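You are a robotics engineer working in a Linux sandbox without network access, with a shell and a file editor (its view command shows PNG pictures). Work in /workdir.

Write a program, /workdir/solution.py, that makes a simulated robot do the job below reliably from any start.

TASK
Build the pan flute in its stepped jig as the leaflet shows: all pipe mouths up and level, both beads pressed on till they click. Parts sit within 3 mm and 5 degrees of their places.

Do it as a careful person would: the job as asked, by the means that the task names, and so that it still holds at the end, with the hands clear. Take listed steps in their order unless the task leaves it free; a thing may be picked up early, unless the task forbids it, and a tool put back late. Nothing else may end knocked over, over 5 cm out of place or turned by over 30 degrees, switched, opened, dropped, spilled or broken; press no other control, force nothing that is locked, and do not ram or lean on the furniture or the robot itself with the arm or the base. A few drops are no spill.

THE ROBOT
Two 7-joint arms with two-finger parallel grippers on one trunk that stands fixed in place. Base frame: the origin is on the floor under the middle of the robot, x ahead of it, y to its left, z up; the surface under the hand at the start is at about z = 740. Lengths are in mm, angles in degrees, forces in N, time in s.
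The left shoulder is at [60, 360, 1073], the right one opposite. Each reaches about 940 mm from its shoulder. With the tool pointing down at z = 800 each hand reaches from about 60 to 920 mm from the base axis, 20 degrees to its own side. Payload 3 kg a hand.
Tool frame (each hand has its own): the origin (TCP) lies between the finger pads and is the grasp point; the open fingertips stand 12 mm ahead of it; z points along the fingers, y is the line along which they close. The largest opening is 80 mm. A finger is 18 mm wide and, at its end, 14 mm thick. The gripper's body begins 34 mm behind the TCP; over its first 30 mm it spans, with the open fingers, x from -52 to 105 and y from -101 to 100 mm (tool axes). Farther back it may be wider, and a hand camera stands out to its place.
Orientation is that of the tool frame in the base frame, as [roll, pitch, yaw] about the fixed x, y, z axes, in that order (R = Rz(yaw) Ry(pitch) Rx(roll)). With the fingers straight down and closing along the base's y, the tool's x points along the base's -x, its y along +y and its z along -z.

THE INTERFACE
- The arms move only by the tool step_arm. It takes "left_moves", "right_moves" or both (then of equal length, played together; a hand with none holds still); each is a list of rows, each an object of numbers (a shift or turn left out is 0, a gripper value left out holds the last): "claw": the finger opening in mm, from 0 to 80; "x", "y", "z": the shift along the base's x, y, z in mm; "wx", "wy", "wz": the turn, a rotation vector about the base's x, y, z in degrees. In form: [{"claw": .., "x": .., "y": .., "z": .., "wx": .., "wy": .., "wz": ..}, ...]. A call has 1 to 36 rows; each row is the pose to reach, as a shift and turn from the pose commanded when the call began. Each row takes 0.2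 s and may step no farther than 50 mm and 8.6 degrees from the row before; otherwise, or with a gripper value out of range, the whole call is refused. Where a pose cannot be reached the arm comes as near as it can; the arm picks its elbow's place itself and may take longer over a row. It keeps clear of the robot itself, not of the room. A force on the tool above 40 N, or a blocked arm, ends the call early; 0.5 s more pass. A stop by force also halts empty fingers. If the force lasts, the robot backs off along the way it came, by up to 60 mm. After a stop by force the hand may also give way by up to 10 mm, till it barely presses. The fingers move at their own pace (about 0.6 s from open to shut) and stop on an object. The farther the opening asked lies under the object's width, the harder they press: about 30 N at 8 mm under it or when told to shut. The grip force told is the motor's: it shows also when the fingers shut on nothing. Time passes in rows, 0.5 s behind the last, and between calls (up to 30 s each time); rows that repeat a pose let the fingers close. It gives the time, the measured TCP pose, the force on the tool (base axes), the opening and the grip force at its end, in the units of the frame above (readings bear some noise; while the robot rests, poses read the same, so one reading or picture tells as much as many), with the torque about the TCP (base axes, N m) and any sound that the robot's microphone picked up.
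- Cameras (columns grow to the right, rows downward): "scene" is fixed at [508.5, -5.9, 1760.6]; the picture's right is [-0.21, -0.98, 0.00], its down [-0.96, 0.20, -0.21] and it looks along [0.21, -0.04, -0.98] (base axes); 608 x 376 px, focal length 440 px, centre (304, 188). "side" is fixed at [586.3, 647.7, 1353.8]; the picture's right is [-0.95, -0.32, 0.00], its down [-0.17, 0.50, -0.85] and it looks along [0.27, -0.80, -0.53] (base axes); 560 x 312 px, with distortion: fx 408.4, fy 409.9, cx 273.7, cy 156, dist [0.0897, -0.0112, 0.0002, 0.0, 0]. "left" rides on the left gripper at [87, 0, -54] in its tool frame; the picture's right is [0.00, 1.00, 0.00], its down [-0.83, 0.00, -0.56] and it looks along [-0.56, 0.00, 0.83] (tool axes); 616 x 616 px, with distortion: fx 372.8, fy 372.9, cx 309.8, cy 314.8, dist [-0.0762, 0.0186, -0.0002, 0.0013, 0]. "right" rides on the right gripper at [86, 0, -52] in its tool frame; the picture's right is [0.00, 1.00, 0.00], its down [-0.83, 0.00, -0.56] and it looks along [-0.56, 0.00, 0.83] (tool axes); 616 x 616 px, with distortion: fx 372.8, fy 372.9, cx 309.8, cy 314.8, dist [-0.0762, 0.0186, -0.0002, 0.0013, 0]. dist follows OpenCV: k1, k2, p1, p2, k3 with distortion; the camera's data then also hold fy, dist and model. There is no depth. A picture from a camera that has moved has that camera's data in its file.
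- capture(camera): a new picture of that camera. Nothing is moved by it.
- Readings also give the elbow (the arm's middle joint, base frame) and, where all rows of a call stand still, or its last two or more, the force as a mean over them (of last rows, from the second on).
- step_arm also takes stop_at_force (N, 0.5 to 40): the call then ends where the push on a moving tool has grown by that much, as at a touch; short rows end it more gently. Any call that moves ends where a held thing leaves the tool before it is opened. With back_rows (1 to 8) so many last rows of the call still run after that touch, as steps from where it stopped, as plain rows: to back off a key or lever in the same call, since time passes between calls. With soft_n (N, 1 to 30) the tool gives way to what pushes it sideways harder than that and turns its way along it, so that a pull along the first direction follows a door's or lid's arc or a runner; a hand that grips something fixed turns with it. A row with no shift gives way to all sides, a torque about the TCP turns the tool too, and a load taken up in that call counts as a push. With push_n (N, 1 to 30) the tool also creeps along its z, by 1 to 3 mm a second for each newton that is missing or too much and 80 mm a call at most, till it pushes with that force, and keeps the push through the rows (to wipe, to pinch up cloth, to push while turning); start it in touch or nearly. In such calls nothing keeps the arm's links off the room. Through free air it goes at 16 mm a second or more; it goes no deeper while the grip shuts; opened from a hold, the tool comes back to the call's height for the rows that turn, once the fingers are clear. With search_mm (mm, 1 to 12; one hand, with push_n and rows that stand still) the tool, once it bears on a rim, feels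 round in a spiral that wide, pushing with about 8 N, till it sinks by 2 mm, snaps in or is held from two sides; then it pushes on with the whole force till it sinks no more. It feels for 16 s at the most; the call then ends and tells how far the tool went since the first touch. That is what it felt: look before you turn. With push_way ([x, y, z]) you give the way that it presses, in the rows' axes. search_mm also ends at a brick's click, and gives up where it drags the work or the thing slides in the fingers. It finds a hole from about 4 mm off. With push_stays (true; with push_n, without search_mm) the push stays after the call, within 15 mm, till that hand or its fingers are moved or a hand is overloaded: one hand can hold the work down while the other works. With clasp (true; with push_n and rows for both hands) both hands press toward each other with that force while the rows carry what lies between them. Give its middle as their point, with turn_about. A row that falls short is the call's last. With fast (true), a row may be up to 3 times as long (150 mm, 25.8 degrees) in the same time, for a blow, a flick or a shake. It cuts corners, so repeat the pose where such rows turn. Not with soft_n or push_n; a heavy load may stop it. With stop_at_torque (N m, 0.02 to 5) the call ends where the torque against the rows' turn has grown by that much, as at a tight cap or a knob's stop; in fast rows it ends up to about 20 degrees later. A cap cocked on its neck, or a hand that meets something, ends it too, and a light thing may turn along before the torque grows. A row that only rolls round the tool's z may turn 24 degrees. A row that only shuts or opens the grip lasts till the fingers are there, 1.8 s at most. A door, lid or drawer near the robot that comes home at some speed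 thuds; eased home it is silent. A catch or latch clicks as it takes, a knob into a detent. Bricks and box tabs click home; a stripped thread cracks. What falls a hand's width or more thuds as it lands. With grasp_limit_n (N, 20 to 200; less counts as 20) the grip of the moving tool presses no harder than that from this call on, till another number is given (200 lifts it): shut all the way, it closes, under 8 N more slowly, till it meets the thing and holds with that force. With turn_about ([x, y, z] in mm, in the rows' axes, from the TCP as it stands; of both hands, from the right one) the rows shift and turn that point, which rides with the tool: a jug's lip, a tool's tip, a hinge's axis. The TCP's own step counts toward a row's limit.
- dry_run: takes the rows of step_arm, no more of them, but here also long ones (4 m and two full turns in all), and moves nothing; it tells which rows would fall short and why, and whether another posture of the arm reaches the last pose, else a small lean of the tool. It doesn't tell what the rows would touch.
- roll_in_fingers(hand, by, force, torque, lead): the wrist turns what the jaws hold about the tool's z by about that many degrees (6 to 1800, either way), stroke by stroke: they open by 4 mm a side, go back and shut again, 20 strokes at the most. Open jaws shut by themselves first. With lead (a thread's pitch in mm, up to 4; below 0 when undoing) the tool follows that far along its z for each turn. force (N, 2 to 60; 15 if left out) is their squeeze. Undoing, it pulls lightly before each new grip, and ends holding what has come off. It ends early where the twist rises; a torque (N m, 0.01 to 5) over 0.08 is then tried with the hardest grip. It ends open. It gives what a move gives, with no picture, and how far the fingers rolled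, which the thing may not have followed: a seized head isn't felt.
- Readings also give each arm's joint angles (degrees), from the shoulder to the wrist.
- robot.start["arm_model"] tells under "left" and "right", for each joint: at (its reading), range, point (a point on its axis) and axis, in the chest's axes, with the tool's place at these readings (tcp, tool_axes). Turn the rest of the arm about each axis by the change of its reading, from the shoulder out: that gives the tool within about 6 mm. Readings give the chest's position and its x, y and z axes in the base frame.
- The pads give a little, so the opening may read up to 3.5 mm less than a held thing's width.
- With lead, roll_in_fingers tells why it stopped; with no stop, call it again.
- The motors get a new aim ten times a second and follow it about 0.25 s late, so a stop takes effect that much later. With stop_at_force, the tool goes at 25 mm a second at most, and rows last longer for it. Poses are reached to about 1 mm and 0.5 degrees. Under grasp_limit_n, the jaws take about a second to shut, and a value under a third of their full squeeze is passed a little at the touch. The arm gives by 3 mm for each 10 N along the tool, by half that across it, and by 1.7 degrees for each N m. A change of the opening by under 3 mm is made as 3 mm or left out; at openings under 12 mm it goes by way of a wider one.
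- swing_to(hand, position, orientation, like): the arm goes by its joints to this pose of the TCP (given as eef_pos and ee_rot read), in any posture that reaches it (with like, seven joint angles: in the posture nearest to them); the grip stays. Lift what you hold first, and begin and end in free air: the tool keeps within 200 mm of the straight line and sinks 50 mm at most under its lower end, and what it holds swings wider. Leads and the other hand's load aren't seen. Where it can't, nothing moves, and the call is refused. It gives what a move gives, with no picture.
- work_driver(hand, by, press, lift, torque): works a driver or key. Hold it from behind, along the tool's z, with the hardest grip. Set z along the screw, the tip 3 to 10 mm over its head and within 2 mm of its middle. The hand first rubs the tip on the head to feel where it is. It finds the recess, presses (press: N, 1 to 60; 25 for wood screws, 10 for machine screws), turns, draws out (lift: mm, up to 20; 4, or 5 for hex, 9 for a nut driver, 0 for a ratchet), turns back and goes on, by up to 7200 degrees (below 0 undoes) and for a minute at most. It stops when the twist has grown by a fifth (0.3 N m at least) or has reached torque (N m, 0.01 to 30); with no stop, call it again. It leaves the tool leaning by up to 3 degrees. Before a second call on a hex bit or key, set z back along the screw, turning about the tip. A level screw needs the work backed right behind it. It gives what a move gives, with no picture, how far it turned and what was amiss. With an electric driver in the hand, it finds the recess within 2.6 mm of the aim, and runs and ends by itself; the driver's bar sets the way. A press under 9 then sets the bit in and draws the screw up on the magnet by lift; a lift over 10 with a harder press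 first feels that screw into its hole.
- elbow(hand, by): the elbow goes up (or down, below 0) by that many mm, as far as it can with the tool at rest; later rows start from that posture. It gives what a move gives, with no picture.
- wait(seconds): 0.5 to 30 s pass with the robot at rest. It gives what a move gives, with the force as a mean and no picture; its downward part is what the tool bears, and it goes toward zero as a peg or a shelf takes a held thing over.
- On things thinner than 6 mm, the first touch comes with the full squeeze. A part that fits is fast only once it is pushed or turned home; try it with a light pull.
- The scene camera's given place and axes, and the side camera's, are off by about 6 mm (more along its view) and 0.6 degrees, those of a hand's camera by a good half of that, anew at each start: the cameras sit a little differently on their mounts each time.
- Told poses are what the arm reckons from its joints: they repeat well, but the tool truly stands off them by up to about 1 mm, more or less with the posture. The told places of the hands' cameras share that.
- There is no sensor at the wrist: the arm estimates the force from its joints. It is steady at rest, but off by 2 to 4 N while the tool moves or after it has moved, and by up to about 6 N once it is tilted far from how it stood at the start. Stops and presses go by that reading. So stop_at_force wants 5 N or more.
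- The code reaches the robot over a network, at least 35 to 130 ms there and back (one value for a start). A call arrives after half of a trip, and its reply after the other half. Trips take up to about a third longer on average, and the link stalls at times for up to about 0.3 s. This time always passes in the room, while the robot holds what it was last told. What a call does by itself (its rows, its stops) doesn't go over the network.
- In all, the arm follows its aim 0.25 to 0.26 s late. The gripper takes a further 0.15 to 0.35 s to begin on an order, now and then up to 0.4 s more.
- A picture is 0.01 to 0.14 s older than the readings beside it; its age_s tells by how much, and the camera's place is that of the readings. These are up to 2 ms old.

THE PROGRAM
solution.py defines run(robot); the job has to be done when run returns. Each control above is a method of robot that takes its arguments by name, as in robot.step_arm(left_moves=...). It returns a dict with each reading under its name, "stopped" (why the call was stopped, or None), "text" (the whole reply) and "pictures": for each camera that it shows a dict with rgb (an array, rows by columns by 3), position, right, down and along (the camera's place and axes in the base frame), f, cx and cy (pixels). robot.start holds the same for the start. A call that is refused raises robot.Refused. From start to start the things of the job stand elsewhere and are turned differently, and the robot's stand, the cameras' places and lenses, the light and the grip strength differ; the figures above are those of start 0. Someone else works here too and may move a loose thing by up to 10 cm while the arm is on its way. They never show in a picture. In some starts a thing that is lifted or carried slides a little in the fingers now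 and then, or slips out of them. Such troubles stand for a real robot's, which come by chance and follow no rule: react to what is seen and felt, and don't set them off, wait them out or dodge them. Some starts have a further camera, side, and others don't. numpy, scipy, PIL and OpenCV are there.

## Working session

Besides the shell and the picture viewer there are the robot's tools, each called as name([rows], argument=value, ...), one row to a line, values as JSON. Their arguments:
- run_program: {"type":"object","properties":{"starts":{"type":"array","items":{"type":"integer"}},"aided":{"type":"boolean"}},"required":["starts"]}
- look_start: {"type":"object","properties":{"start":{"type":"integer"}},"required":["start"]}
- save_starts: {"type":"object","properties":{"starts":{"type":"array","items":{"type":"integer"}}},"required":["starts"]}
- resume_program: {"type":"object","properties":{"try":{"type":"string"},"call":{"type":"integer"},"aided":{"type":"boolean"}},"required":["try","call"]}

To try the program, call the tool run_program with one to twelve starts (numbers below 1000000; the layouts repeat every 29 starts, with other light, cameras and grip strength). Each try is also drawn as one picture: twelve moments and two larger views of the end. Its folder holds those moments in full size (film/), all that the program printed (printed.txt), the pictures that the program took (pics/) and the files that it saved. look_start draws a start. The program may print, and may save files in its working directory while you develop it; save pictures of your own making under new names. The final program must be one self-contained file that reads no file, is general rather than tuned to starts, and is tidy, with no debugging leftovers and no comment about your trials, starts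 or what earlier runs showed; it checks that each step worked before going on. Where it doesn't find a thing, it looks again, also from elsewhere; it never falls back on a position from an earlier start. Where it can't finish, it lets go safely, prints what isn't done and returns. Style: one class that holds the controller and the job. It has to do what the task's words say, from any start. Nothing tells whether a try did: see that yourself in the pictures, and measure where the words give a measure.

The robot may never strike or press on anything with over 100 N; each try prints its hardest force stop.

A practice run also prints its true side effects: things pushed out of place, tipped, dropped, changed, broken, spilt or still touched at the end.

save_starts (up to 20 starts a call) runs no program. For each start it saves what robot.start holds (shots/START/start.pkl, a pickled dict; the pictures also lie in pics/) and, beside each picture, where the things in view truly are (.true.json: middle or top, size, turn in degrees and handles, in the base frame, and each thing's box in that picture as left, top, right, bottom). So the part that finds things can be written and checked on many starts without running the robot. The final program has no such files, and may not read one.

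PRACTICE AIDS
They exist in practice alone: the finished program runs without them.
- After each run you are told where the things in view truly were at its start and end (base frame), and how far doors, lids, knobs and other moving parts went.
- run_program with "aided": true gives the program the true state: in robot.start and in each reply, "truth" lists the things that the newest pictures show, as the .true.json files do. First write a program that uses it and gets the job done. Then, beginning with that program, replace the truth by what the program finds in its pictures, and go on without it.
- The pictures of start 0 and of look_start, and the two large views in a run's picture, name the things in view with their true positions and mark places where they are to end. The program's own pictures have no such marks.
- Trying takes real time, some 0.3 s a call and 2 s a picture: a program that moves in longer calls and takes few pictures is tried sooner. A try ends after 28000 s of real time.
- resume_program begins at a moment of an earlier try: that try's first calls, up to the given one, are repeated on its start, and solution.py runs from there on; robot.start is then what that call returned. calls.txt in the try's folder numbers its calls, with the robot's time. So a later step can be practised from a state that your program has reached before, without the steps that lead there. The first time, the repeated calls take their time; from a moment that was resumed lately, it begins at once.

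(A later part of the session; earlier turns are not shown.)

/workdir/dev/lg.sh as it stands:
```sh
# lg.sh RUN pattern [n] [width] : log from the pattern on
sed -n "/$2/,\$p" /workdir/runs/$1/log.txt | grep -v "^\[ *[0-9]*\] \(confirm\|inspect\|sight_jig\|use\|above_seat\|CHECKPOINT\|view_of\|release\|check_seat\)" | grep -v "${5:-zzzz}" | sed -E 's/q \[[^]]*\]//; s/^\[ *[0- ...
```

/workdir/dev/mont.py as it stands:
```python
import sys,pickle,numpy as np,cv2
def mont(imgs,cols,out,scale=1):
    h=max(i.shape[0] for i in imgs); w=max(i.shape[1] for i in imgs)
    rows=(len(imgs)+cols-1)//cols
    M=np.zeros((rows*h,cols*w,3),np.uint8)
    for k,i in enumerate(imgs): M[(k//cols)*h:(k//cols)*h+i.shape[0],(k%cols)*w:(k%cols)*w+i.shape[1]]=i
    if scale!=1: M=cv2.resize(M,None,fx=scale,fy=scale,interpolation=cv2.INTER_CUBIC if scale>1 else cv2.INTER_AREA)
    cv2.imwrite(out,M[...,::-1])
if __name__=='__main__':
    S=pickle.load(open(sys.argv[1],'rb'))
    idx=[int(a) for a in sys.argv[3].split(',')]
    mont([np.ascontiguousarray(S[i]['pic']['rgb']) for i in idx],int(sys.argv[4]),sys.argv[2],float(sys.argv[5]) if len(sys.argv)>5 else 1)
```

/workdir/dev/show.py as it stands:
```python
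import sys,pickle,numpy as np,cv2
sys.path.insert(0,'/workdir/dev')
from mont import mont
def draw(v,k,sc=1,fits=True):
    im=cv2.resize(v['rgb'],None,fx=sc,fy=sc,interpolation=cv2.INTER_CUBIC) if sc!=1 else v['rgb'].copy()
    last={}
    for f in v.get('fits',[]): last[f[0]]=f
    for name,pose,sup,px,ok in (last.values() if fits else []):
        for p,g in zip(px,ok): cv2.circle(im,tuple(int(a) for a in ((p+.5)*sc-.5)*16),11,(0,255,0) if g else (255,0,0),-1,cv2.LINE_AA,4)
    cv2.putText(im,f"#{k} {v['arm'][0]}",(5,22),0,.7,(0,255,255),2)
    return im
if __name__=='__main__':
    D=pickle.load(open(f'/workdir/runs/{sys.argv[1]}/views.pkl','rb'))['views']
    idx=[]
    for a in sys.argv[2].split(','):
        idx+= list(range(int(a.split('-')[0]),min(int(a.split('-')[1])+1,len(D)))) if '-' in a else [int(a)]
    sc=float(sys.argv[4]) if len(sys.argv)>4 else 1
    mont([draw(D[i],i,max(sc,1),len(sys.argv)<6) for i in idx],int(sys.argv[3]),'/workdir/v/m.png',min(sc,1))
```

View /workdir/runs/024_start299/film.png

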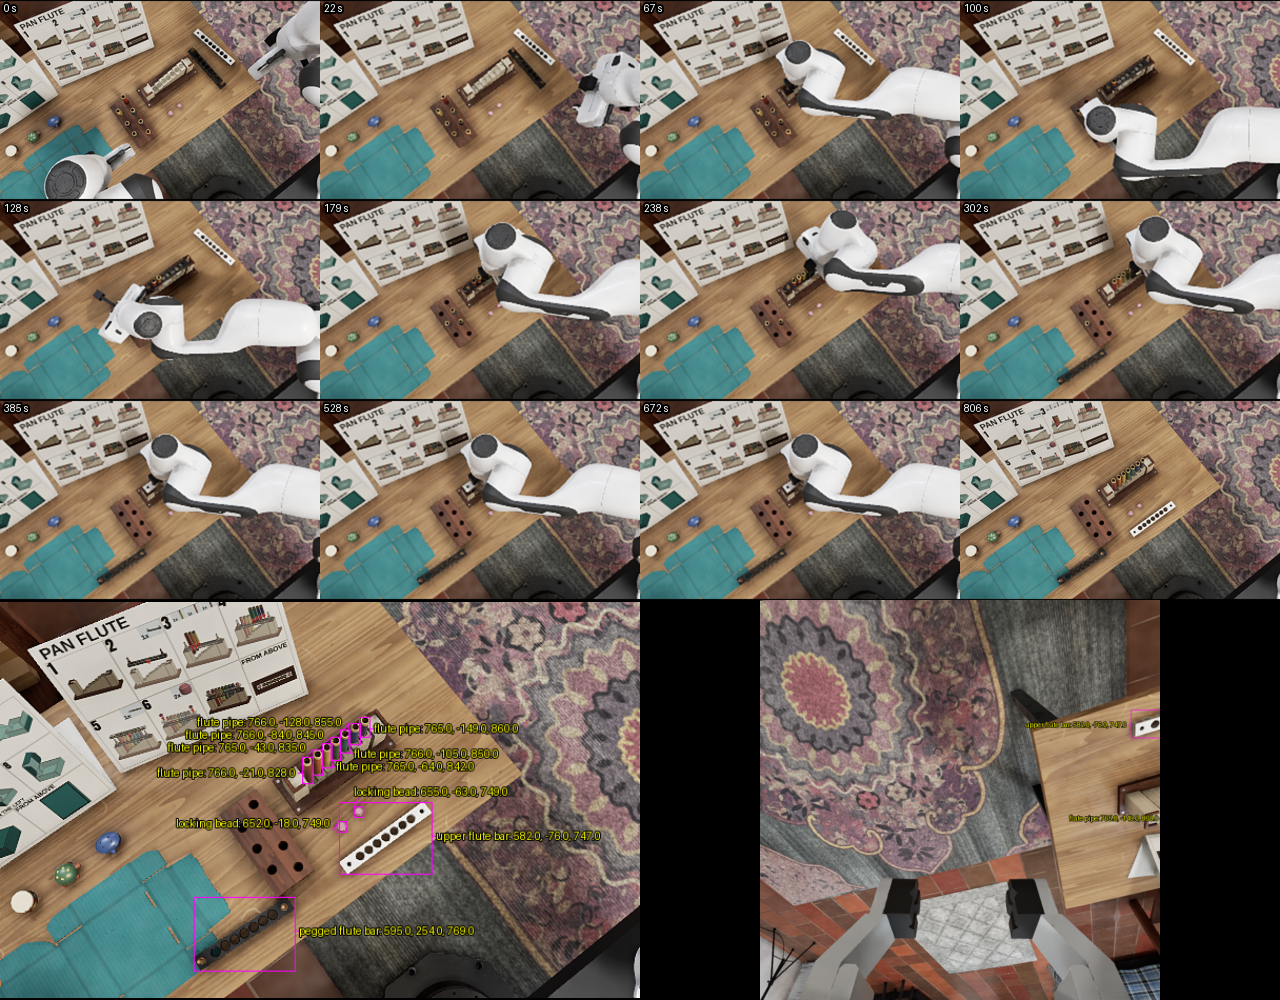

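```bash
cd /workdir; sh dev/lg.sh 024_start299 "advance teal" 70 230 "TRUE bead"
```

```text
fetch teal pipe
plan teal pipe 1080holds [ 764.5 -106. 804.3] 51.0
plan -> 
pick teal pipe 
park left
travel right [735.8 97.6 874.4] 25
 play r n=22 claw=25 t=194.5 at [735.5 97.7 874.7] err [-0.3 0.1 0.3 -0.2 -0. -0.2] F [1.4, 0.5, -0.2] gap 25.0 0.1 
 look #40
 fit teal pipe [40] sup 0.94 n 94 at [735.6 98.4 744.8] 0.0 d [-0.15 0.81 -0.55 -0. -0.07 0. ] 0.0s
 play r n=1 t=195.4 at [735. 98.5 865.6] err [-0.6 0.1 1.2 -0.1 -0.1 -0.1] F [1.1, -0.5, 2.1] gap 25.0 0.1 
 play r n=10 {'saf': 8} t=197.9 at [734.8 98.3 818.4] err [-0.8 -0.1 -0.4 -0.2 0. -0.2] F [1.9, 1.4, 1.2] gap 25.0 0.1 
 look #41
 fit teal pipe [41] sup 0.72 n 77 at [736.1 98.4 744.6] 0.0 d [ 0.49 -0.02 -0.24 -0.02 0.04 -0. ] 0.0s
 play r n=3 claw=0 t=199.6 at [734.9 98.3 818.7] err [-0.7 -0.1 -0.1 -0.2 0. -0.2] F [1.9, 1.5, 1.1] gap 16.0 34.0 
 play r n=5 t=201.1 at [734.8 98.4 873.6] err [-0.8 -0. -0.1 -0.2 0. -0.2] F [0.2, -0.3, 1.9] gap 16.0 33.7 
 [ 30., 18
 look #42
 fit teal pipe [42] sup 0.84 n 124 at [735.7 98.5 799.6] 0.0 d [ 0.04 0.3 -0.1 0.13 0.18 -0.04] 0.0s
 fit teal pipe [42] sup 0.84 n 124 at [735.7 98.5 799.6] 0.0 d [ 0.03 0.31 -0.1 0.14 0.19 -0.05] 0.1s
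seat right
travel right [ 796.5 -107.3 935.4]
 play r n=27 t=207.4 at [ 796.7 -107.3 935.2] err [ 0.2 0. -0.2 0.1 -0.1 -0.5] F [2.0, 0.5, 2.5] gap 16.0 33.8 
 TRUE pipe90:[797,-107,907]/1 bead17:[652,-18,749]/0 bead17:[655,-63,749]/0
 [ 65., 48
 look #43
 fit teal pipe [43] sup 0.83 n 124 at [ 796.9 -106.2 861.1] 89.5 d [-0.17 0.45 0.06 0.28 0.5 -0.09] 0.0s
 fit teal pipe [43] sup 0.84 n 123 at [ 796.9 -106.2 861.1] 89.5 d [-0.35 0.48 0.13 0.3 0.66 -0.11] 0.0s
 fit whole [43] sup 0.79 n 566 at [764.9 -85.2 739.5] -90.0 d [ 0.04 -0.7 -0.66 0.21 -0.11 0.07] 0.1s
 play r n=4 t=209.0 at [ 764.5 -107.6 933.6] err [-0.3 -0.2 -0. -0.1 -0.3 -0.1] F [-0.4, 2.1, 2.6] gap 16.0 33.5 
 TRUE pipe90:[764,-107,905]/1 bead17:[652,-18,749]/0 bead17:[655,-63,749]/0
 [ 55., 37
 look #44
 fit teal pipe [44] sup 0.81 n 124 at [ 764.7 -106.7 859.5] 89.8 d [-0.02 0.37 -0.02 0.23 0.51 -0.07] 0.0s
 fit teal pipe [44] sup 0.81 n 124 at [ 764.7 -106.7 859.5] 89.9 d [-0.09 0.39 0.01 0.25 0.58 -0.09] 0.0s
 fit whole [43, 44] sup 0.80 n 878 at [764.9 -84.9 739.4] -90.1 d [-0.12 -0.73 -0.76 0.23 0.01 -0.02] 0.1s
 play r n=1 t=210.0 at [ 764.1 -107.5 926.6] err [-0.5 -0.4 0.2 -0.2 -0.2 0.1] F [0.7, 0.8, 0.6] gap 16.0 33.7 
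 play r n=13 {'saf': 16} t=213.2 at [ 764.4 -107.1 878.5] err [-0.2 0. 4.1 -0.2 -0.2 -0. ] F [0.4, -0.1, 9.3] gap 16.0 33.8 
 [ 52., 38
 look #45
 fit teal pipe [45] sup 0.76 n 68 at [ 765. -105.5 804.7] 89.9 d [ 0.14 0.28 -0.28 0.42 -0.18 -0.13] 0.0s
 fit teal pipe [45] sup 0.80 n 68 at [ 764.4 -114.7 804.6] 89.8 d [ 2.28 0.43 -0.69 0.15 5.25 -0.07] 0.0s
 play r n=6 t=215.1 at [ 764.8 -107.6 929.8] err [ 0.2 -0.5 -3.6 0.1 0.1 0. ] F [1.3, 0.3, 0.7] gap 16.0 34.2 
 TRUE pipe90:[764,-107,901]/1 bead17:[652,-18,749]/0 bead17:[655,-63,749]/0
 [ 50., 35
 look #46
 fit teal pipe [46] sup 0.66 n 120 at [ 764.5 -111.9 855.6] 89.9 d [-1.32 0.03 0.53 0.02 -1.11 0.01] 0.0s
 fit teal pipe [46] sup 0.82 n 123 at [ 764.6 -106.4 855.8] 89.9 d [-2.39 -0.05 0.4 0.01 -4.6 -0. ] 0.0s
 fit whole [43, 46] sup 0.79 n 878 at [764.9 -84.9 739.4] -90.1 d [-0.12 -0.73 -0.75 0.23 -0.02 0. ] 0.1s
 play r n=1 t=216.1 at [ 764.4 -107.5 933.3] err [-0.4 0.1 -0.1 0. 0.1 0. ] F [0.4, 0.3, 0.7] gap 16.0 33.0 
 play r n=1 t=216.8 at [ 764.9 -106.6 933.3] err [ 0.2 0.5 -0.1 0.4 -0.1 0.1] F [0.8, 0.8, 0.6] gap 16.0 34.3 
 TRUE pipe90:[765,-106,905]/1 bead17:[652,-18,749]/0 bead17:[655,-63,749]/0
 [ 53., 36
 look #47
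 fit teal pipe [47] sup 0.84 n 123 at [ 764.9 -104.9 859.3] 90.0 d [-0.01 0.07 -0.01 0.04 -0. -0.01] 0.0s
 fit teal pipe [47] sup 0.84 n 123 at [ 764.9 -104.9 859.3] 90.0 d [-0.01 0.07 -0.01 0.04 0. -0.02] 0.0s
 fit whole [43, 47] sup 0.76 n 880 at [764.7 -84.6 739.2] -90.2 d [-0.37 -0.88 -0.91 0.16 0.07 -0.05] 0.1s
 play r n=1 t=217.8 at [ 764.6 -106.5 925.9] err [-0. 0.5 -0.3 0.3 -0.2 0. ] F [0.8, 0.8, 2.8] gap 16.0 34.4 
 play r n=14 {'saf': 16} t=221.1 at [ 764.8 -106.4 878.4] err [ 0.2 0.6 4.2 0.2 -0.2 0. ] F [-0.4, 0.3, 8.9] gap 16.0 33.6 
 TRUE pipe90:[765,-106,850]/1 bead17:[652,-18,749]/0 bead17:[655,-63,749]/0
 [ 54., 39
 look #48
 fit teal pipe [48] sup 0.75 n 65 at [ 765.1 -105.8 804.5] 89.9 d [ 0.36 -0.08 -0.23 0.19 0.43 -0.06] 0.0s
 fit teal pipe [48] sup 0.84 n 67 at [ 764.6 -113.6 804.5] 89.9 d [ 2.64 0.05 -0.79 -0.07 4.66 0.02] 0.0s
 play r n=3 {'push_n': 14, 'search_mm': 4, 'push_way': [0, 0, -1]} t=238.0 at [ 763.7 -108.7 877.6] err [-1.1 -2.3 -0.8 -0.1 -0.6 1.6] F [4.8, 0.4, 7.0] gap 16.0 34.1 {'the right tool went since the first touch': [-1.5, -2.2, -1.1
 TRUE pipe90:[764,-107,850]/3 bead17:[652,-18,749]/0 bead17:[655,-63,749]/0
 [ 52., 38
 look #49
 fit teal pipe [49] sup 0.78 n 71 at [ 764.3 -115.5 804.7] 91.5 d [-0.22 -0.34 -0.99 -0.35 -0.44 0.13] 0.0s
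 fit teal pipe [49] sup 0.83 n 71 at [ 765. -116. 804.8] 91.4 d [ 0.32 0.24 -1.24 0.58 -0.51 -0.21] 0.0s
 play r n=6 t=239.9 at [ 761.4 -106. 927.9] err [-3.2 1. -5.3 0.2 1. 0.2] F [1.7, 3.3, 2.1] gap 16.0 34.0 
```

```bash
cd /workdir; sed -n '/t=238.0/,$p' runs/024_start299/log.txt | grep -v "^\[ *[0-9]*\] \(confirm\|inspect\|sight_jig\|use\|CHECKPOINT\|view_of\|release\|check_seat\)" | sed -E 's/q \[[^]]*\]//; s/^\[ *[0-9]+\] //; s/namespace.*//; s/ +/ /g; s/bead17[^ ]*//g' | cut -c1-220 | sed -n 8,34p; python dev/show.py 024_start299 44,45,48,50 2 0.9
```

```text
 TRUE bar54:[765,-81,899]/7 pipe135:[767,-21,828]/3 pipe120:[766,-42,835]/2 pipe107:[765,-63,842]/1 pipe100:[764,-84,845]/1 pipe90:[761,-105,900]/2  
 [ 53., 35
 look #50
 fit teal pipe [50] sup 0.49 n 128 at [ 760.7 -112.5 855. ] 90.1 d [-0.43 0.11 0.18 0.31 -0.2 -0.11] 0.0s
 fit teal pipe [50] sup 0.50 n 127 at [ 760.7 -112.2 855. ] 90.1 d [-0.74 0.12 0.31 0.37 -0.2 -0.13] 0.0s
 fit teal pipe [50] sup 0.35 n 135 at [ 760.4 -112.8 856.5] 90.0 d [ 2.2 0.56 -10.84 0.38 -4.47 -0.1 ] 0.0s
 fit teal pipe [50] sup 0.44 n 116 at [ 760.8 -110. 845.2] 90.1 d [-10.81 -0.22 -2.14 0.13 5.11 -0.02] 0.0s
 fit teal pipe [50] sup 0.17 n 90 at [ 761.1 -109.4 827.6] 90.1 d [-1.84 -0.28 4.06 0.39 -0.66 -0.17] 0.0s
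 fit teal pipe [50] sup 0.12 n 92 at [ 761.1 -113.9 823.5] 90.1 d [-2.7 -0.19 0.77 0.44 2.78 -0.17] 0.0s
seat RAISED the teal pipe is not in the fingers as it was
fetch RAISED the teal pipe is not in the fingers as it was
TROUBLE the teal pipe is not in the fingers as it was
 play r n=6 claw=None t=241.8 at [ 761.9 -106.3 989. ] err [ 0.5 -0.3 0.1 0. 0. 0. ] F [1.0, 2.2, 0.5] gap 16.0 34.3 
empty_hand right
free_places teal pipe [0. 0. 0.]
free_places -> [..] 4.1s
set_down right [..]
travel right [591. 227.2 853.2]
 play r n=25 claw=None t=251.7 at [591.7 227.7 853.1] err [ 0.7 0.5 -0.1 0.2 -0.4 0.1] F [0.5, 1.6, -0.3] gap 16.0 34.6 
 TRUE bar54:[596,254,826]/5 pipe135:[763,-22,828]/1 pipe120:[765,-43,835]/1 pipe90:[591,231,826]/6  
 [ 2., 0
 look #51
 fit teal pipe [51] sup 0.47 n 128 at [591.4 226. 779.9] 89.9 d [-0.23 -0.2 0.11 -0.2 -0.04 0.07] 0.0s
 fit teal pipe [51] sup 0.48 n 127 at [591.4 226.2 779.9] 90.0 d [-0.5 -0.15 0.22 -0.16 0.01 0.05] 0.0s
 fit teal pipe [51] sup 0.43 n 128 at [591.5 225. 780.7] 89.9 d [-2.16 0.11 -8.62 0.06 -0.31 -0.02] 0.0s
 fit teal pipe [51] sup 0.36 n 116 at [591.1 220.2 771.2] 90.0 d [-3.8 -0.24 -5.74 -0.45 5.46 0.16] 0.0s
 fit teal pipe [51] sup 0.16 n 138 at [588.4 229.4 751.9] 89.8 d [ 1.95 0.7 3.66 -1.71 -3.3 0.69] 0.0s
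```

View /workdir/v/m.png

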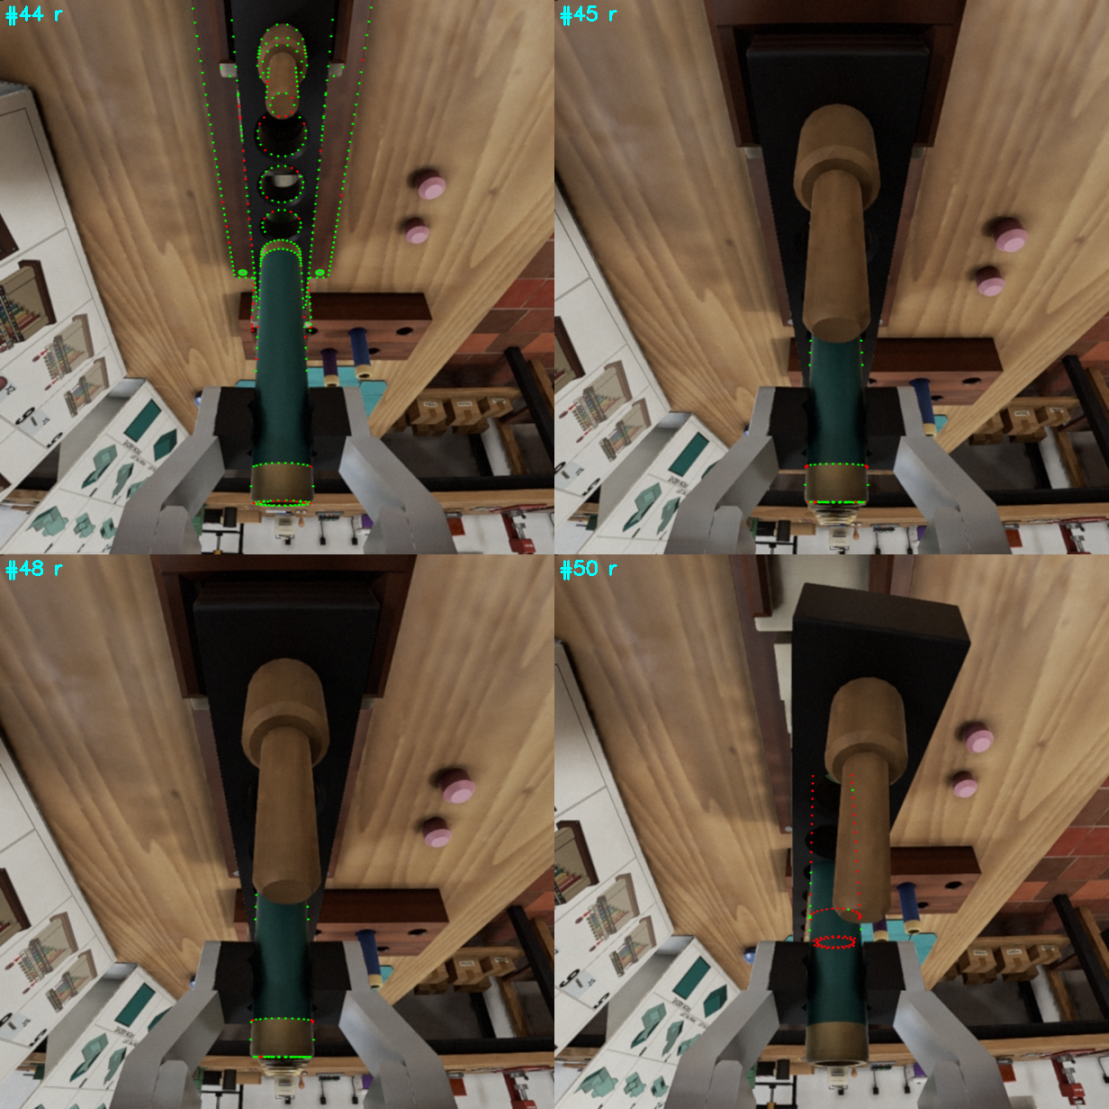

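```bash
cd /workdir; f() { sed -E 's/q \[[^]]*\]//; s/^\[ *[0-9]+\] //; s/namespace.*//; s/ +/ /g; s/bead17[^ ]*//g; s/claw=None //' | grep -vE "^ ?(TRUE *$|confirm|inspect|sight_jig|CHECKP|\[ ?[0-9-])" | cut -c1-200; }; sed -n '/advance green/,/TROUBLE/p' runs/024_start314/log.txt | f | tail -14; grep -m3 "pipe100" runs/024_start314/log.txt | cut -c1-200;  echo; echo 291; sed -n '/advance purple/,/TROUBLE/p' runs/024_start291/log.txt | f | grep -A4 "stop_at_force': 16" | head -24; echo 301;  sed -n '/advance green/,/TROUBLE/p' runs/024_start301/log.txt | f | grep -A4 "stop_at_force': 16" | head -24; grep -l search_mm runs/*/log.txt | tr '\n' ' '
```

```text
 play r n=5 claw=80 t=607.0 at [ 818.6 -72.6 1155.5] err [ 0.1 -0. -0.3 -0.1 0.1 -0. ] F [1.6, 1.6, 0.0] gap 80.0 0.1 
 TRUE pipe100:[356,333,8]/90  
 look #83
view_of -> [#83] 2.5s
view_of right [764.9 -84.9 770.1] 480 0 -20 jig
travel right [ 647.5 -114.4 1140.4] 80
 play r n=26 claw=80 t=613.2 at [ 647.3 -114.9 1140.8] err [-0.2 -0.5 0.4 0. -0.1 0. ] F [2.0, 0.8, -0.5] gap 80.0 0.1 
 TRUE pipe100:[356,333,8]/90  
 look #84
view_of -> [#84] 6.1s
spot green pipe [#81,#82,#83,#84] [764.9 -84.9 740.1] 380 3.0 True
spot -> False 19.2s
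seek RAISED the green pipe is nowhere to be seen
TROUBLE the green pipe is nowhere to be seen
[  257]     TRUE pipe100:[356,333,8]/90 bead17:[566,120,749]/0 bead17:[674,-31,749]/0
[  261]     TRUE pipe100:[356,333,8]/90 bead17:[566,120,749]/0 bead17:[674,-31,749]/0
[  274]     TRUE pipe100:[356,333,8]/90 bead17:[566,120,749]/0 bead17:[674,-31,749]/0

291
 play r n=9 {'stop_at_force': 16} t=279.0 at [766.4 -96.3 879.2] err [ 0.8 -0.4 4.1 0.1 0.3 0.1] F [-0.7, -1.1, 7.8] gap 15.6 40.3 
 TRUE pipe71:[766,-98,860]/1  
 look #64
 fit purple pipe [64] sup 0.94 n 63 at [766.5 -95.4 823.7] 60.1 d [-0.28 -0.52 -0.28 -0.14 -0.78 0.06] 0.0s
 fit purple pipe [64] sup 1.00 n 61 at [765.9 -92.9 823.8] 60.1 d [-2.02 -0.23 0.43 -0.44 -1.36 0.19] 0.0s
--
 play r n=9 {'stop_at_force': 16} t=285.1 at [ 766. -100.6 900.7] err [ 0.5 0. 25.8 -0.1 0. 0.1] F [0.2, -0.7, 0.3] gap 15.6 39.9 {'stopped in row 6 (right hand)': "the force on the tool changed by as
 TRUE pipe71:[766,-103,881]/3  
 look #67
 fit purple pipe [67] sup 0.92 n 91 at [765.8 -97.4 845.2] 60.1 d [ 0.05 0.11 -0.09 -0.09 0.07 0.03] 0.0s
 fit purple pipe [67] sup 0.92 n 91 at [765.8 -97.4 845.2] 60.1 d [ 0.1 0.11 -0.11 -0.09 0.07 0.02] 0.0s
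--
 play r n=9 {'stop_at_force': 16} t=298.1 at [ 766.1 -100.6 900.8] err [ 0.4 0.3 25.9 -0.1 0.1 -0.2] F [0.8, -0.3, 1.5] gap 15.6 40.6 {'stopped in row 6 (right hand)': "the force on the tool changed b
 TRUE pipe71:[766,-103,881]/3  
 look #71
 fit purple pipe [71] sup 0.89 n 94 at [765.9 -97.2 845.4] 59.9 d [-0.14 0.04 -0.13 0.05 -0.01 -0.02] 0.0s
 fit purple pipe [71] sup 0.89 n 91 at [ 765.8 -103.3 845.5] 59.9 d [ 4.43 0.32 -2.07 0.24 1.16 -0.14] 0.0s
--
 play r n=9 {'stop_at_force': 16} t=349.3 at [764.2 -98.1 878.3] err [ 0.1 -0.5 3.9 -0.3 -0.1 0. ] F [-2.7, -1.1, 7.7] gap 16.1 39.7 
 look #80
 fit purple pipe [80] sup 0.91 n 73 at [764.3 -98.3 823.6] 40.0 d [ 0.05 -0.15 -0.39 -0.27 -0.12 -0. ] 0.0s
 fit purple pipe [80] sup 0.91 n 73 at [764.2 -98.5 823.7] 40.0 d [ 0.21 -0.14 -0.46 -0.29 -0.09 -0. ] 0.0s
release right
--
301
 play r n=16 {'stop_at_force': 16} t=218.6 at [815.7 -35.8 928.4] err [ 0.6 0.2 54.8 -0.1 -0.2 0. ] F [0.1, 0.8, 0.6] gap 15.8 28.9 {'stopped in row 6 (right hand)': "the force on the tool changed by 
 TRUE pipe100:[815,-38,896]/4  
 look #43
 fit green pipe [43] sup 0.78 n 112 at [814.4 -40.5 845.2] 39.9 d [-0.02 0.16 -0.11 -0.25 1.78 0.1 ] 0.0s
 fit green pipe [43] sup 0.73 n 127 at [814.8 -34.9 845.3] 40.0 d [-0.87 -0.05 -0.1 -0.7 -1.51 0.3 ] 0.0s
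--
 play r n=16 {'stop_at_force': 16} t=223.7 at [814.5 -35.4 928.4] err [-0.7 0.1 55. -0.1 0.5 0.1] F [0.7, 1.6, 1.5] gap 15.8 29.1 {'stopped in row 6 (right hand)': "the force on the tool changed by as
 TRUE pipe100:[814,-37,896]/4  
 look #46
 fit green pipe [46] sup 0.70 n 128 at [812.8 -34.9 845.5] 40.0 d [-0.45 -0.07 -0.44 -0.94 -1.3 0.4 ] 0.0s
 fit green pipe [46] sup 0.70 n 129 at [812.8 -34.8 845.5] 40.0 d [-0.24 -0.11 -0.54 -0.97 -1.52 0.41] 0.0s
--
 play r n=16 {'stop_at_force': 16} t=246.9 at [815.4 -35.1 926.8] err [ 0.1 0.2 55. -0.2 -0.4 0. ] F [-0.3, 1.8, 1.7] gap 15.6 28.8 {'stopped in row 6 (right hand)': "the force on the tool changed by 
 TRUE pipe100:[815,-37,896]/4  
 look #50
 fit green pipe [50] sup 0.68 n 115 at [815.4 -34.9 845.4] 40.1 d [-1.08 -0. -1.8 -0.38 1.11 0.16] 0.0s
 fit green pipe [50] sup 0.65 n 120 at [815.3 -34.9 845.4] 40.2 d [-1.12 -0.02 -1.83 -0.41 1.16 0.16] 0.0s
--
 play r n=16 {'stop_at_force': 16} t=324.0 at [816. -33.7 878.1] err [ 0.5 -0. 4.1 -0.3 -0.2 -0.1] F [-0.5, 1.3, 7.0] gap 16.1 28.9 
 TRUE pipe100:[816,-35,845]/1  
 look #59
 fit green pipe [59] sup 0.83 n 69 at [816.3 -33.3 794.9] 50.1 d [-0.3 0.14 -0.1 -0.04 -1.26 0.02] 0.0s
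 fit green pipe [59] sup 0.85 n 69 at [816.5 -31.3 794.9] 50.1 d [-1.53 0.2 0.38 -0.11 -1.75 0.05] 0.0s
--
runs/017_start0/log.txt runs/021_start201/log.txt runs/024_start291/log.txt runs/024_start299/log.txt runs/024_start301/log.txt runs/024_start318/log.txt 
```

```bash
cd /workdir; cat > dev/f.sh <<'E'
sed -E 's/q \[[^]]*\]//; s/^\[ *[0-9]+\] //; s/namespace.*//; s/ +/ /g; s/bead17[^ ]*749[^ ]*//g; s/claw=None //; s/stop_at_force/saf/' | grep -vE "^ ?(TRUE *$|confirm|inspect|sight_jig|CHECKP|\[ ?[0-9-]|plan|park|release|check_seat)" | cut -c1-${1:-170}
E
sed -n '/advance green/,/t=223.7/p' runs/024_start301/log.txt | sh dev/f.sh | head -48; echo 314; sed -n '/advance green/,/TROUBLE/p' runs/024_start314/log.txt | sh dev/f.sh | head -24
```

```text
fetch green pipe
pick green pipe 
travel left [ 400. 500. 1190.]
 play l n=21 t=194.6 at [ 399.2 499.8 1188.9] err [-0.8 -0.2 -1.1 -0.2 -0.2 -0.2] F [0.2, -1.8, 0.8] gap 24.7 0.1 
travel right [710.7 191.6 884.2] 25
 play r n=24 claw=25 t=200.0 at [710.4 191.9 884.4] err [-0.3 0.3 0.2 0. 0.4 -0.3] F [-0.3, 0.1, -0.8] gap 25.2 0.0 
 look #38
 fit green pipe [38] sup 0.86 n 98 at [710.3 191.9 744.3] 0.0 d [-0.48 0.27 -0.88 0.01 -0.12 0. ] 0.0s
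 play r n=1 t=201.1 at [709.2 191.9 874. ] err [-0.9 0. -0.2 -0.1 0. 0.3] F [1.3, 2.7, -0.9] gap 25.2 0.1 
 play r n=10 {'saf': 8} t=203.7 at [709.8 191.7 827.8] err [-0.3 -0.2 -0.5 -0.1 0. 0.3] F [0.2, 1.1, -0.2] gap 25.2 0.1 
 look #39
 fit green pipe [39] sup 0.91 n 94 at [711.4 193.1 744.5] 0.0 d [ 0.55 0.56 0.22 0.66 -0.72 0.01] 0.0s
 play r n=3 claw=0 t=205.4 at [709.8 191.7 828. ] err [-0.3 -0.2 -0.3 -0.1 0. 0.3] F [0.3, 1.2, 0.1] gap 15.8 28.8 
 play r n=5 t=207.0 at [709.4 192.2 883. ] err [-0.7 0.3 -0. -0.1 0. 0.3] F [0.5, 0.9, -2.1] gap 15.8 28.9 
 look #40
 fit green pipe [40] sup 0.83 n 129 at [710.1 192.8 799.6] 0.0 d [ 0.97 0.02 -0.51 -0.02 0.11 0.01] 0.0s
 fit green pipe [40] sup 0.86 n 130 at [710.1 192.8 799.6] 0.0 d [ 1.68 0.06 -0.81 0.02 -0.43 -0.01] 0.0s
seat right
travel right [784.5 -35. 945.9]
 play r n=30 t=214.1 at [783.8 -34.7 945.3] err [-0.7 0.3 -0.6 0.3 0.2 0.2] F [-0.4, 2.4, 1.0] gap 15.8 28.9 
 TRUE pipe100:[784,-35,912]/1  
 look #41
 fit green pipe [41] sup 0.80 n 129 at [783.2 -34.7 861.9] 40.0 d [ 1.15 -0.22 -0.6 -0.07 0.16 0.03] 0.0s
 fit green pipe [41] sup 0.83 n 131 at [783.2 -34.7 861.9] 40.0 d [ 1.99 -0.31 -0.96 -0.15 -0.51 0.07] 0.0s
 fit whole [41] sup 0.80 n 528 at [814.9 -34.5 739.3] -90.1 d [-0.78 0.14 -0.7 -0.14 -0.1 -0.07] 0.1s
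 play r n=4 t=215.7 at [814.9 -34. 942.3] err [-0.3 -0.5 -0.4 0. 0.1 0.2] F [-1.4, 1.0, -0.4] gap 15.8 29.1 
 TRUE pipe100:[815,-34,910]/1  
 look #42
 fit green pipe [42] sup 0.83 n 127 at [815.2 -29.7 859.1] 40.1 d [-1.09 0.05 0.21 -0.06 -1.71 0.03] 0.0s
 fit green pipe [42] sup 0.83 n 127 at [815.3 -29.6 859.1] 40.1 d [-1.35 0.05 0.33 -0.06 -1.6 0.02] 0.0s
 fit whole [41, 42] sup 0.81 n 926 at [814.8 -34.6 739.3] -90.0 d [-0.69 0.14 -0.75 -0.23 -0.11 0.02] 0.1s
 play r n=1 t=216.7 at [814.5 -35.5 936. ] err [-0.6 0.5 0.4 -0. -0.2 0. ] F [0.0, 1.8, 0.9] gap 15.8 29.2 
 play r n=16 {'saf': 16} t=218.6 at [815.7 -35.8 928.4] err [ 0.6 0.2 54.8 -0.1 -0.2 0. ] F [0.1, 0.8, 0.6] gap 15.8 28.9 {'stopped in row 6 (right hand)': "the force on 
 TRUE pipe100:[815,-38,896]/4  
 look #43
 fit green pipe [43] sup 0.78 n 112 at [814.4 -40.5 845.2] 39.9 d [-0.02 0.16 -0.11 -0.25 1.78 0.1 ] 0.0s
 fit green pipe [43] sup 0.73 n 127 at [814.8 -34.9 845.3] 40.0 d [-0.87 -0.05 -0.1 -0.7 -1.51 0.3 ] 0.0s
 play r n=2 t=219.7 at [814.3 -36.3 942.6] err [-0.8 -0.3 0. 0.1 0.3 0. ] F [0.6, 1.5, -0.5] gap 15.8 28.8 
 TRUE pipe100:[813,-38,909]/4  
 look #44
 fit green pipe [44] sup 0.85 n 112 at [812.3 -40.8 859.4] 39.9 d [ 0.04 0.05 -0.14 -0.29 1.8 0.12] 0.0s
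 fit green pipe [44] sup 0.76 n 127 at [812.9 -35.2 859.5] 40.0 d [-0.87 -0.03 -0.09 -0.61 -1.49 0.26] 0.0s
 fit whole [41, 44] sup 0.79 n 892 at [815. -34. 739.2] -90.0 d [-1.07 0.3 -0.82 -0.16 -0.02 0.08] 0.1s
 play r n=1 t=220.8 at [814.7 -34.5 941.6] err [-0.7 -0. -1. 0.2 0.2 0. ] F [-0.6, 1.8, -0.2] gap 15.8 29.5 
 look #45
 fit green pipe [45] sup 0.83 n 128 at [815. -28.2 858.8] 40.0 d [-0.91 0.05 -0.07 -0.39 -1.4 0.17] 0.0s
 fit green pipe [45] sup 0.83 n 128 at [815. -28.1 858.8] 40.0 d [-1.01 0.04 -0.03 -0.41 -1.38 0.17] 0.0s
 fit whole [41, 45] sup 0.80 n 916 at [814.7 -34.5 739.3] -90.0 d [-0.85 0.12 -0.71 -0.26 -0.15 -0.01] 0.1s
314
fetch green pipe
pick green pipe 
travel right [660.4 141.5 884.1] 25
 play r n=33 claw=25 t=162.9 at [660.5 141.1 884. ] err [ 0.1 -0.4 -0.1 0.2 -0.1 -0.2] F [1.5, 0.8, 0.3] gap 25.0 0.0 
 look #33
 fit green pipe [33] sup 0.91 n 99 at [660.2 141.8 745.2] 0.0 d [-0.14 0.37 0.04 -0.09 -0. 0. ] 0.0s
 play r n=1 t=163.9 at [660.2 142.7 874.8] err [-0. 0.8 0.7 0.4 -0.2 -0.2] F [1.6, 1.1, -0.5] gap 25.0 0.1 
 play r n=9 {'saf': 8} t=166.3 at [660.4 142.3 829.2] err [ 0.2 0.4 0. 0.3 -0.2 -0.2] F [2.2, 0.6, 0.0] gap 25.0 0.1 
 look #34
 fit green pipe [34] sup 0.89 n 97 at [660.1 142. 744.9] 0.0 d [-0.06 0.27 -0.23 -0.02 0.02 -0. ] 0.0s
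 play r n=3 claw=0 t=168.3 at [660.4 142.4 829.4] err [ 0.2 0.5 0.2 0.3 -0.2 -0.2] F [2.5, 0.3, 0.1] gap 16.0 30.8 
 play r n=5 t=169.9 at [660.3 141.4 884.7] err [ 0.1 -0.5 0.3 0.3 -0.1 -0.2] F [1.4, 0.8, -0.2] gap 16.0 30.7 
 look #35
 fit green pipe [35] sup 0.88 n 122 at [660.7 141.4 800.2] 0.0 d [-0.27 -0.17 0.02 0.25 -0.05 -0. ] 0.0s
 fit green pipe [35] sup 0.87 n 122 at [660.7 141.4 800.2] 0.0 d [-0.34 -0.17 0.06 0.25 -0.02 -0. ] 0.0s
seat right
travel right [733. -84.8 946.6]
 play! r n=30 t=171.9 at [660.1 133.5 958.5] F [1.6, 0.4, -1.7] gap 0.0 {'stopped': 'stopped in row 4 (right hand): the held thing left the tool; the commanded pose is no
travel RAISED the green pipe slipped out of the fingers
seat RAISED the green pipe slipped out of the fingers
fetch RAISED the green pipe slipped out of the fingers
TROUBLE the green pipe slipped out of the fingers
seek green pipe
view_of right [661.3 132.1 770. ] 340 -50 -20 jig
```

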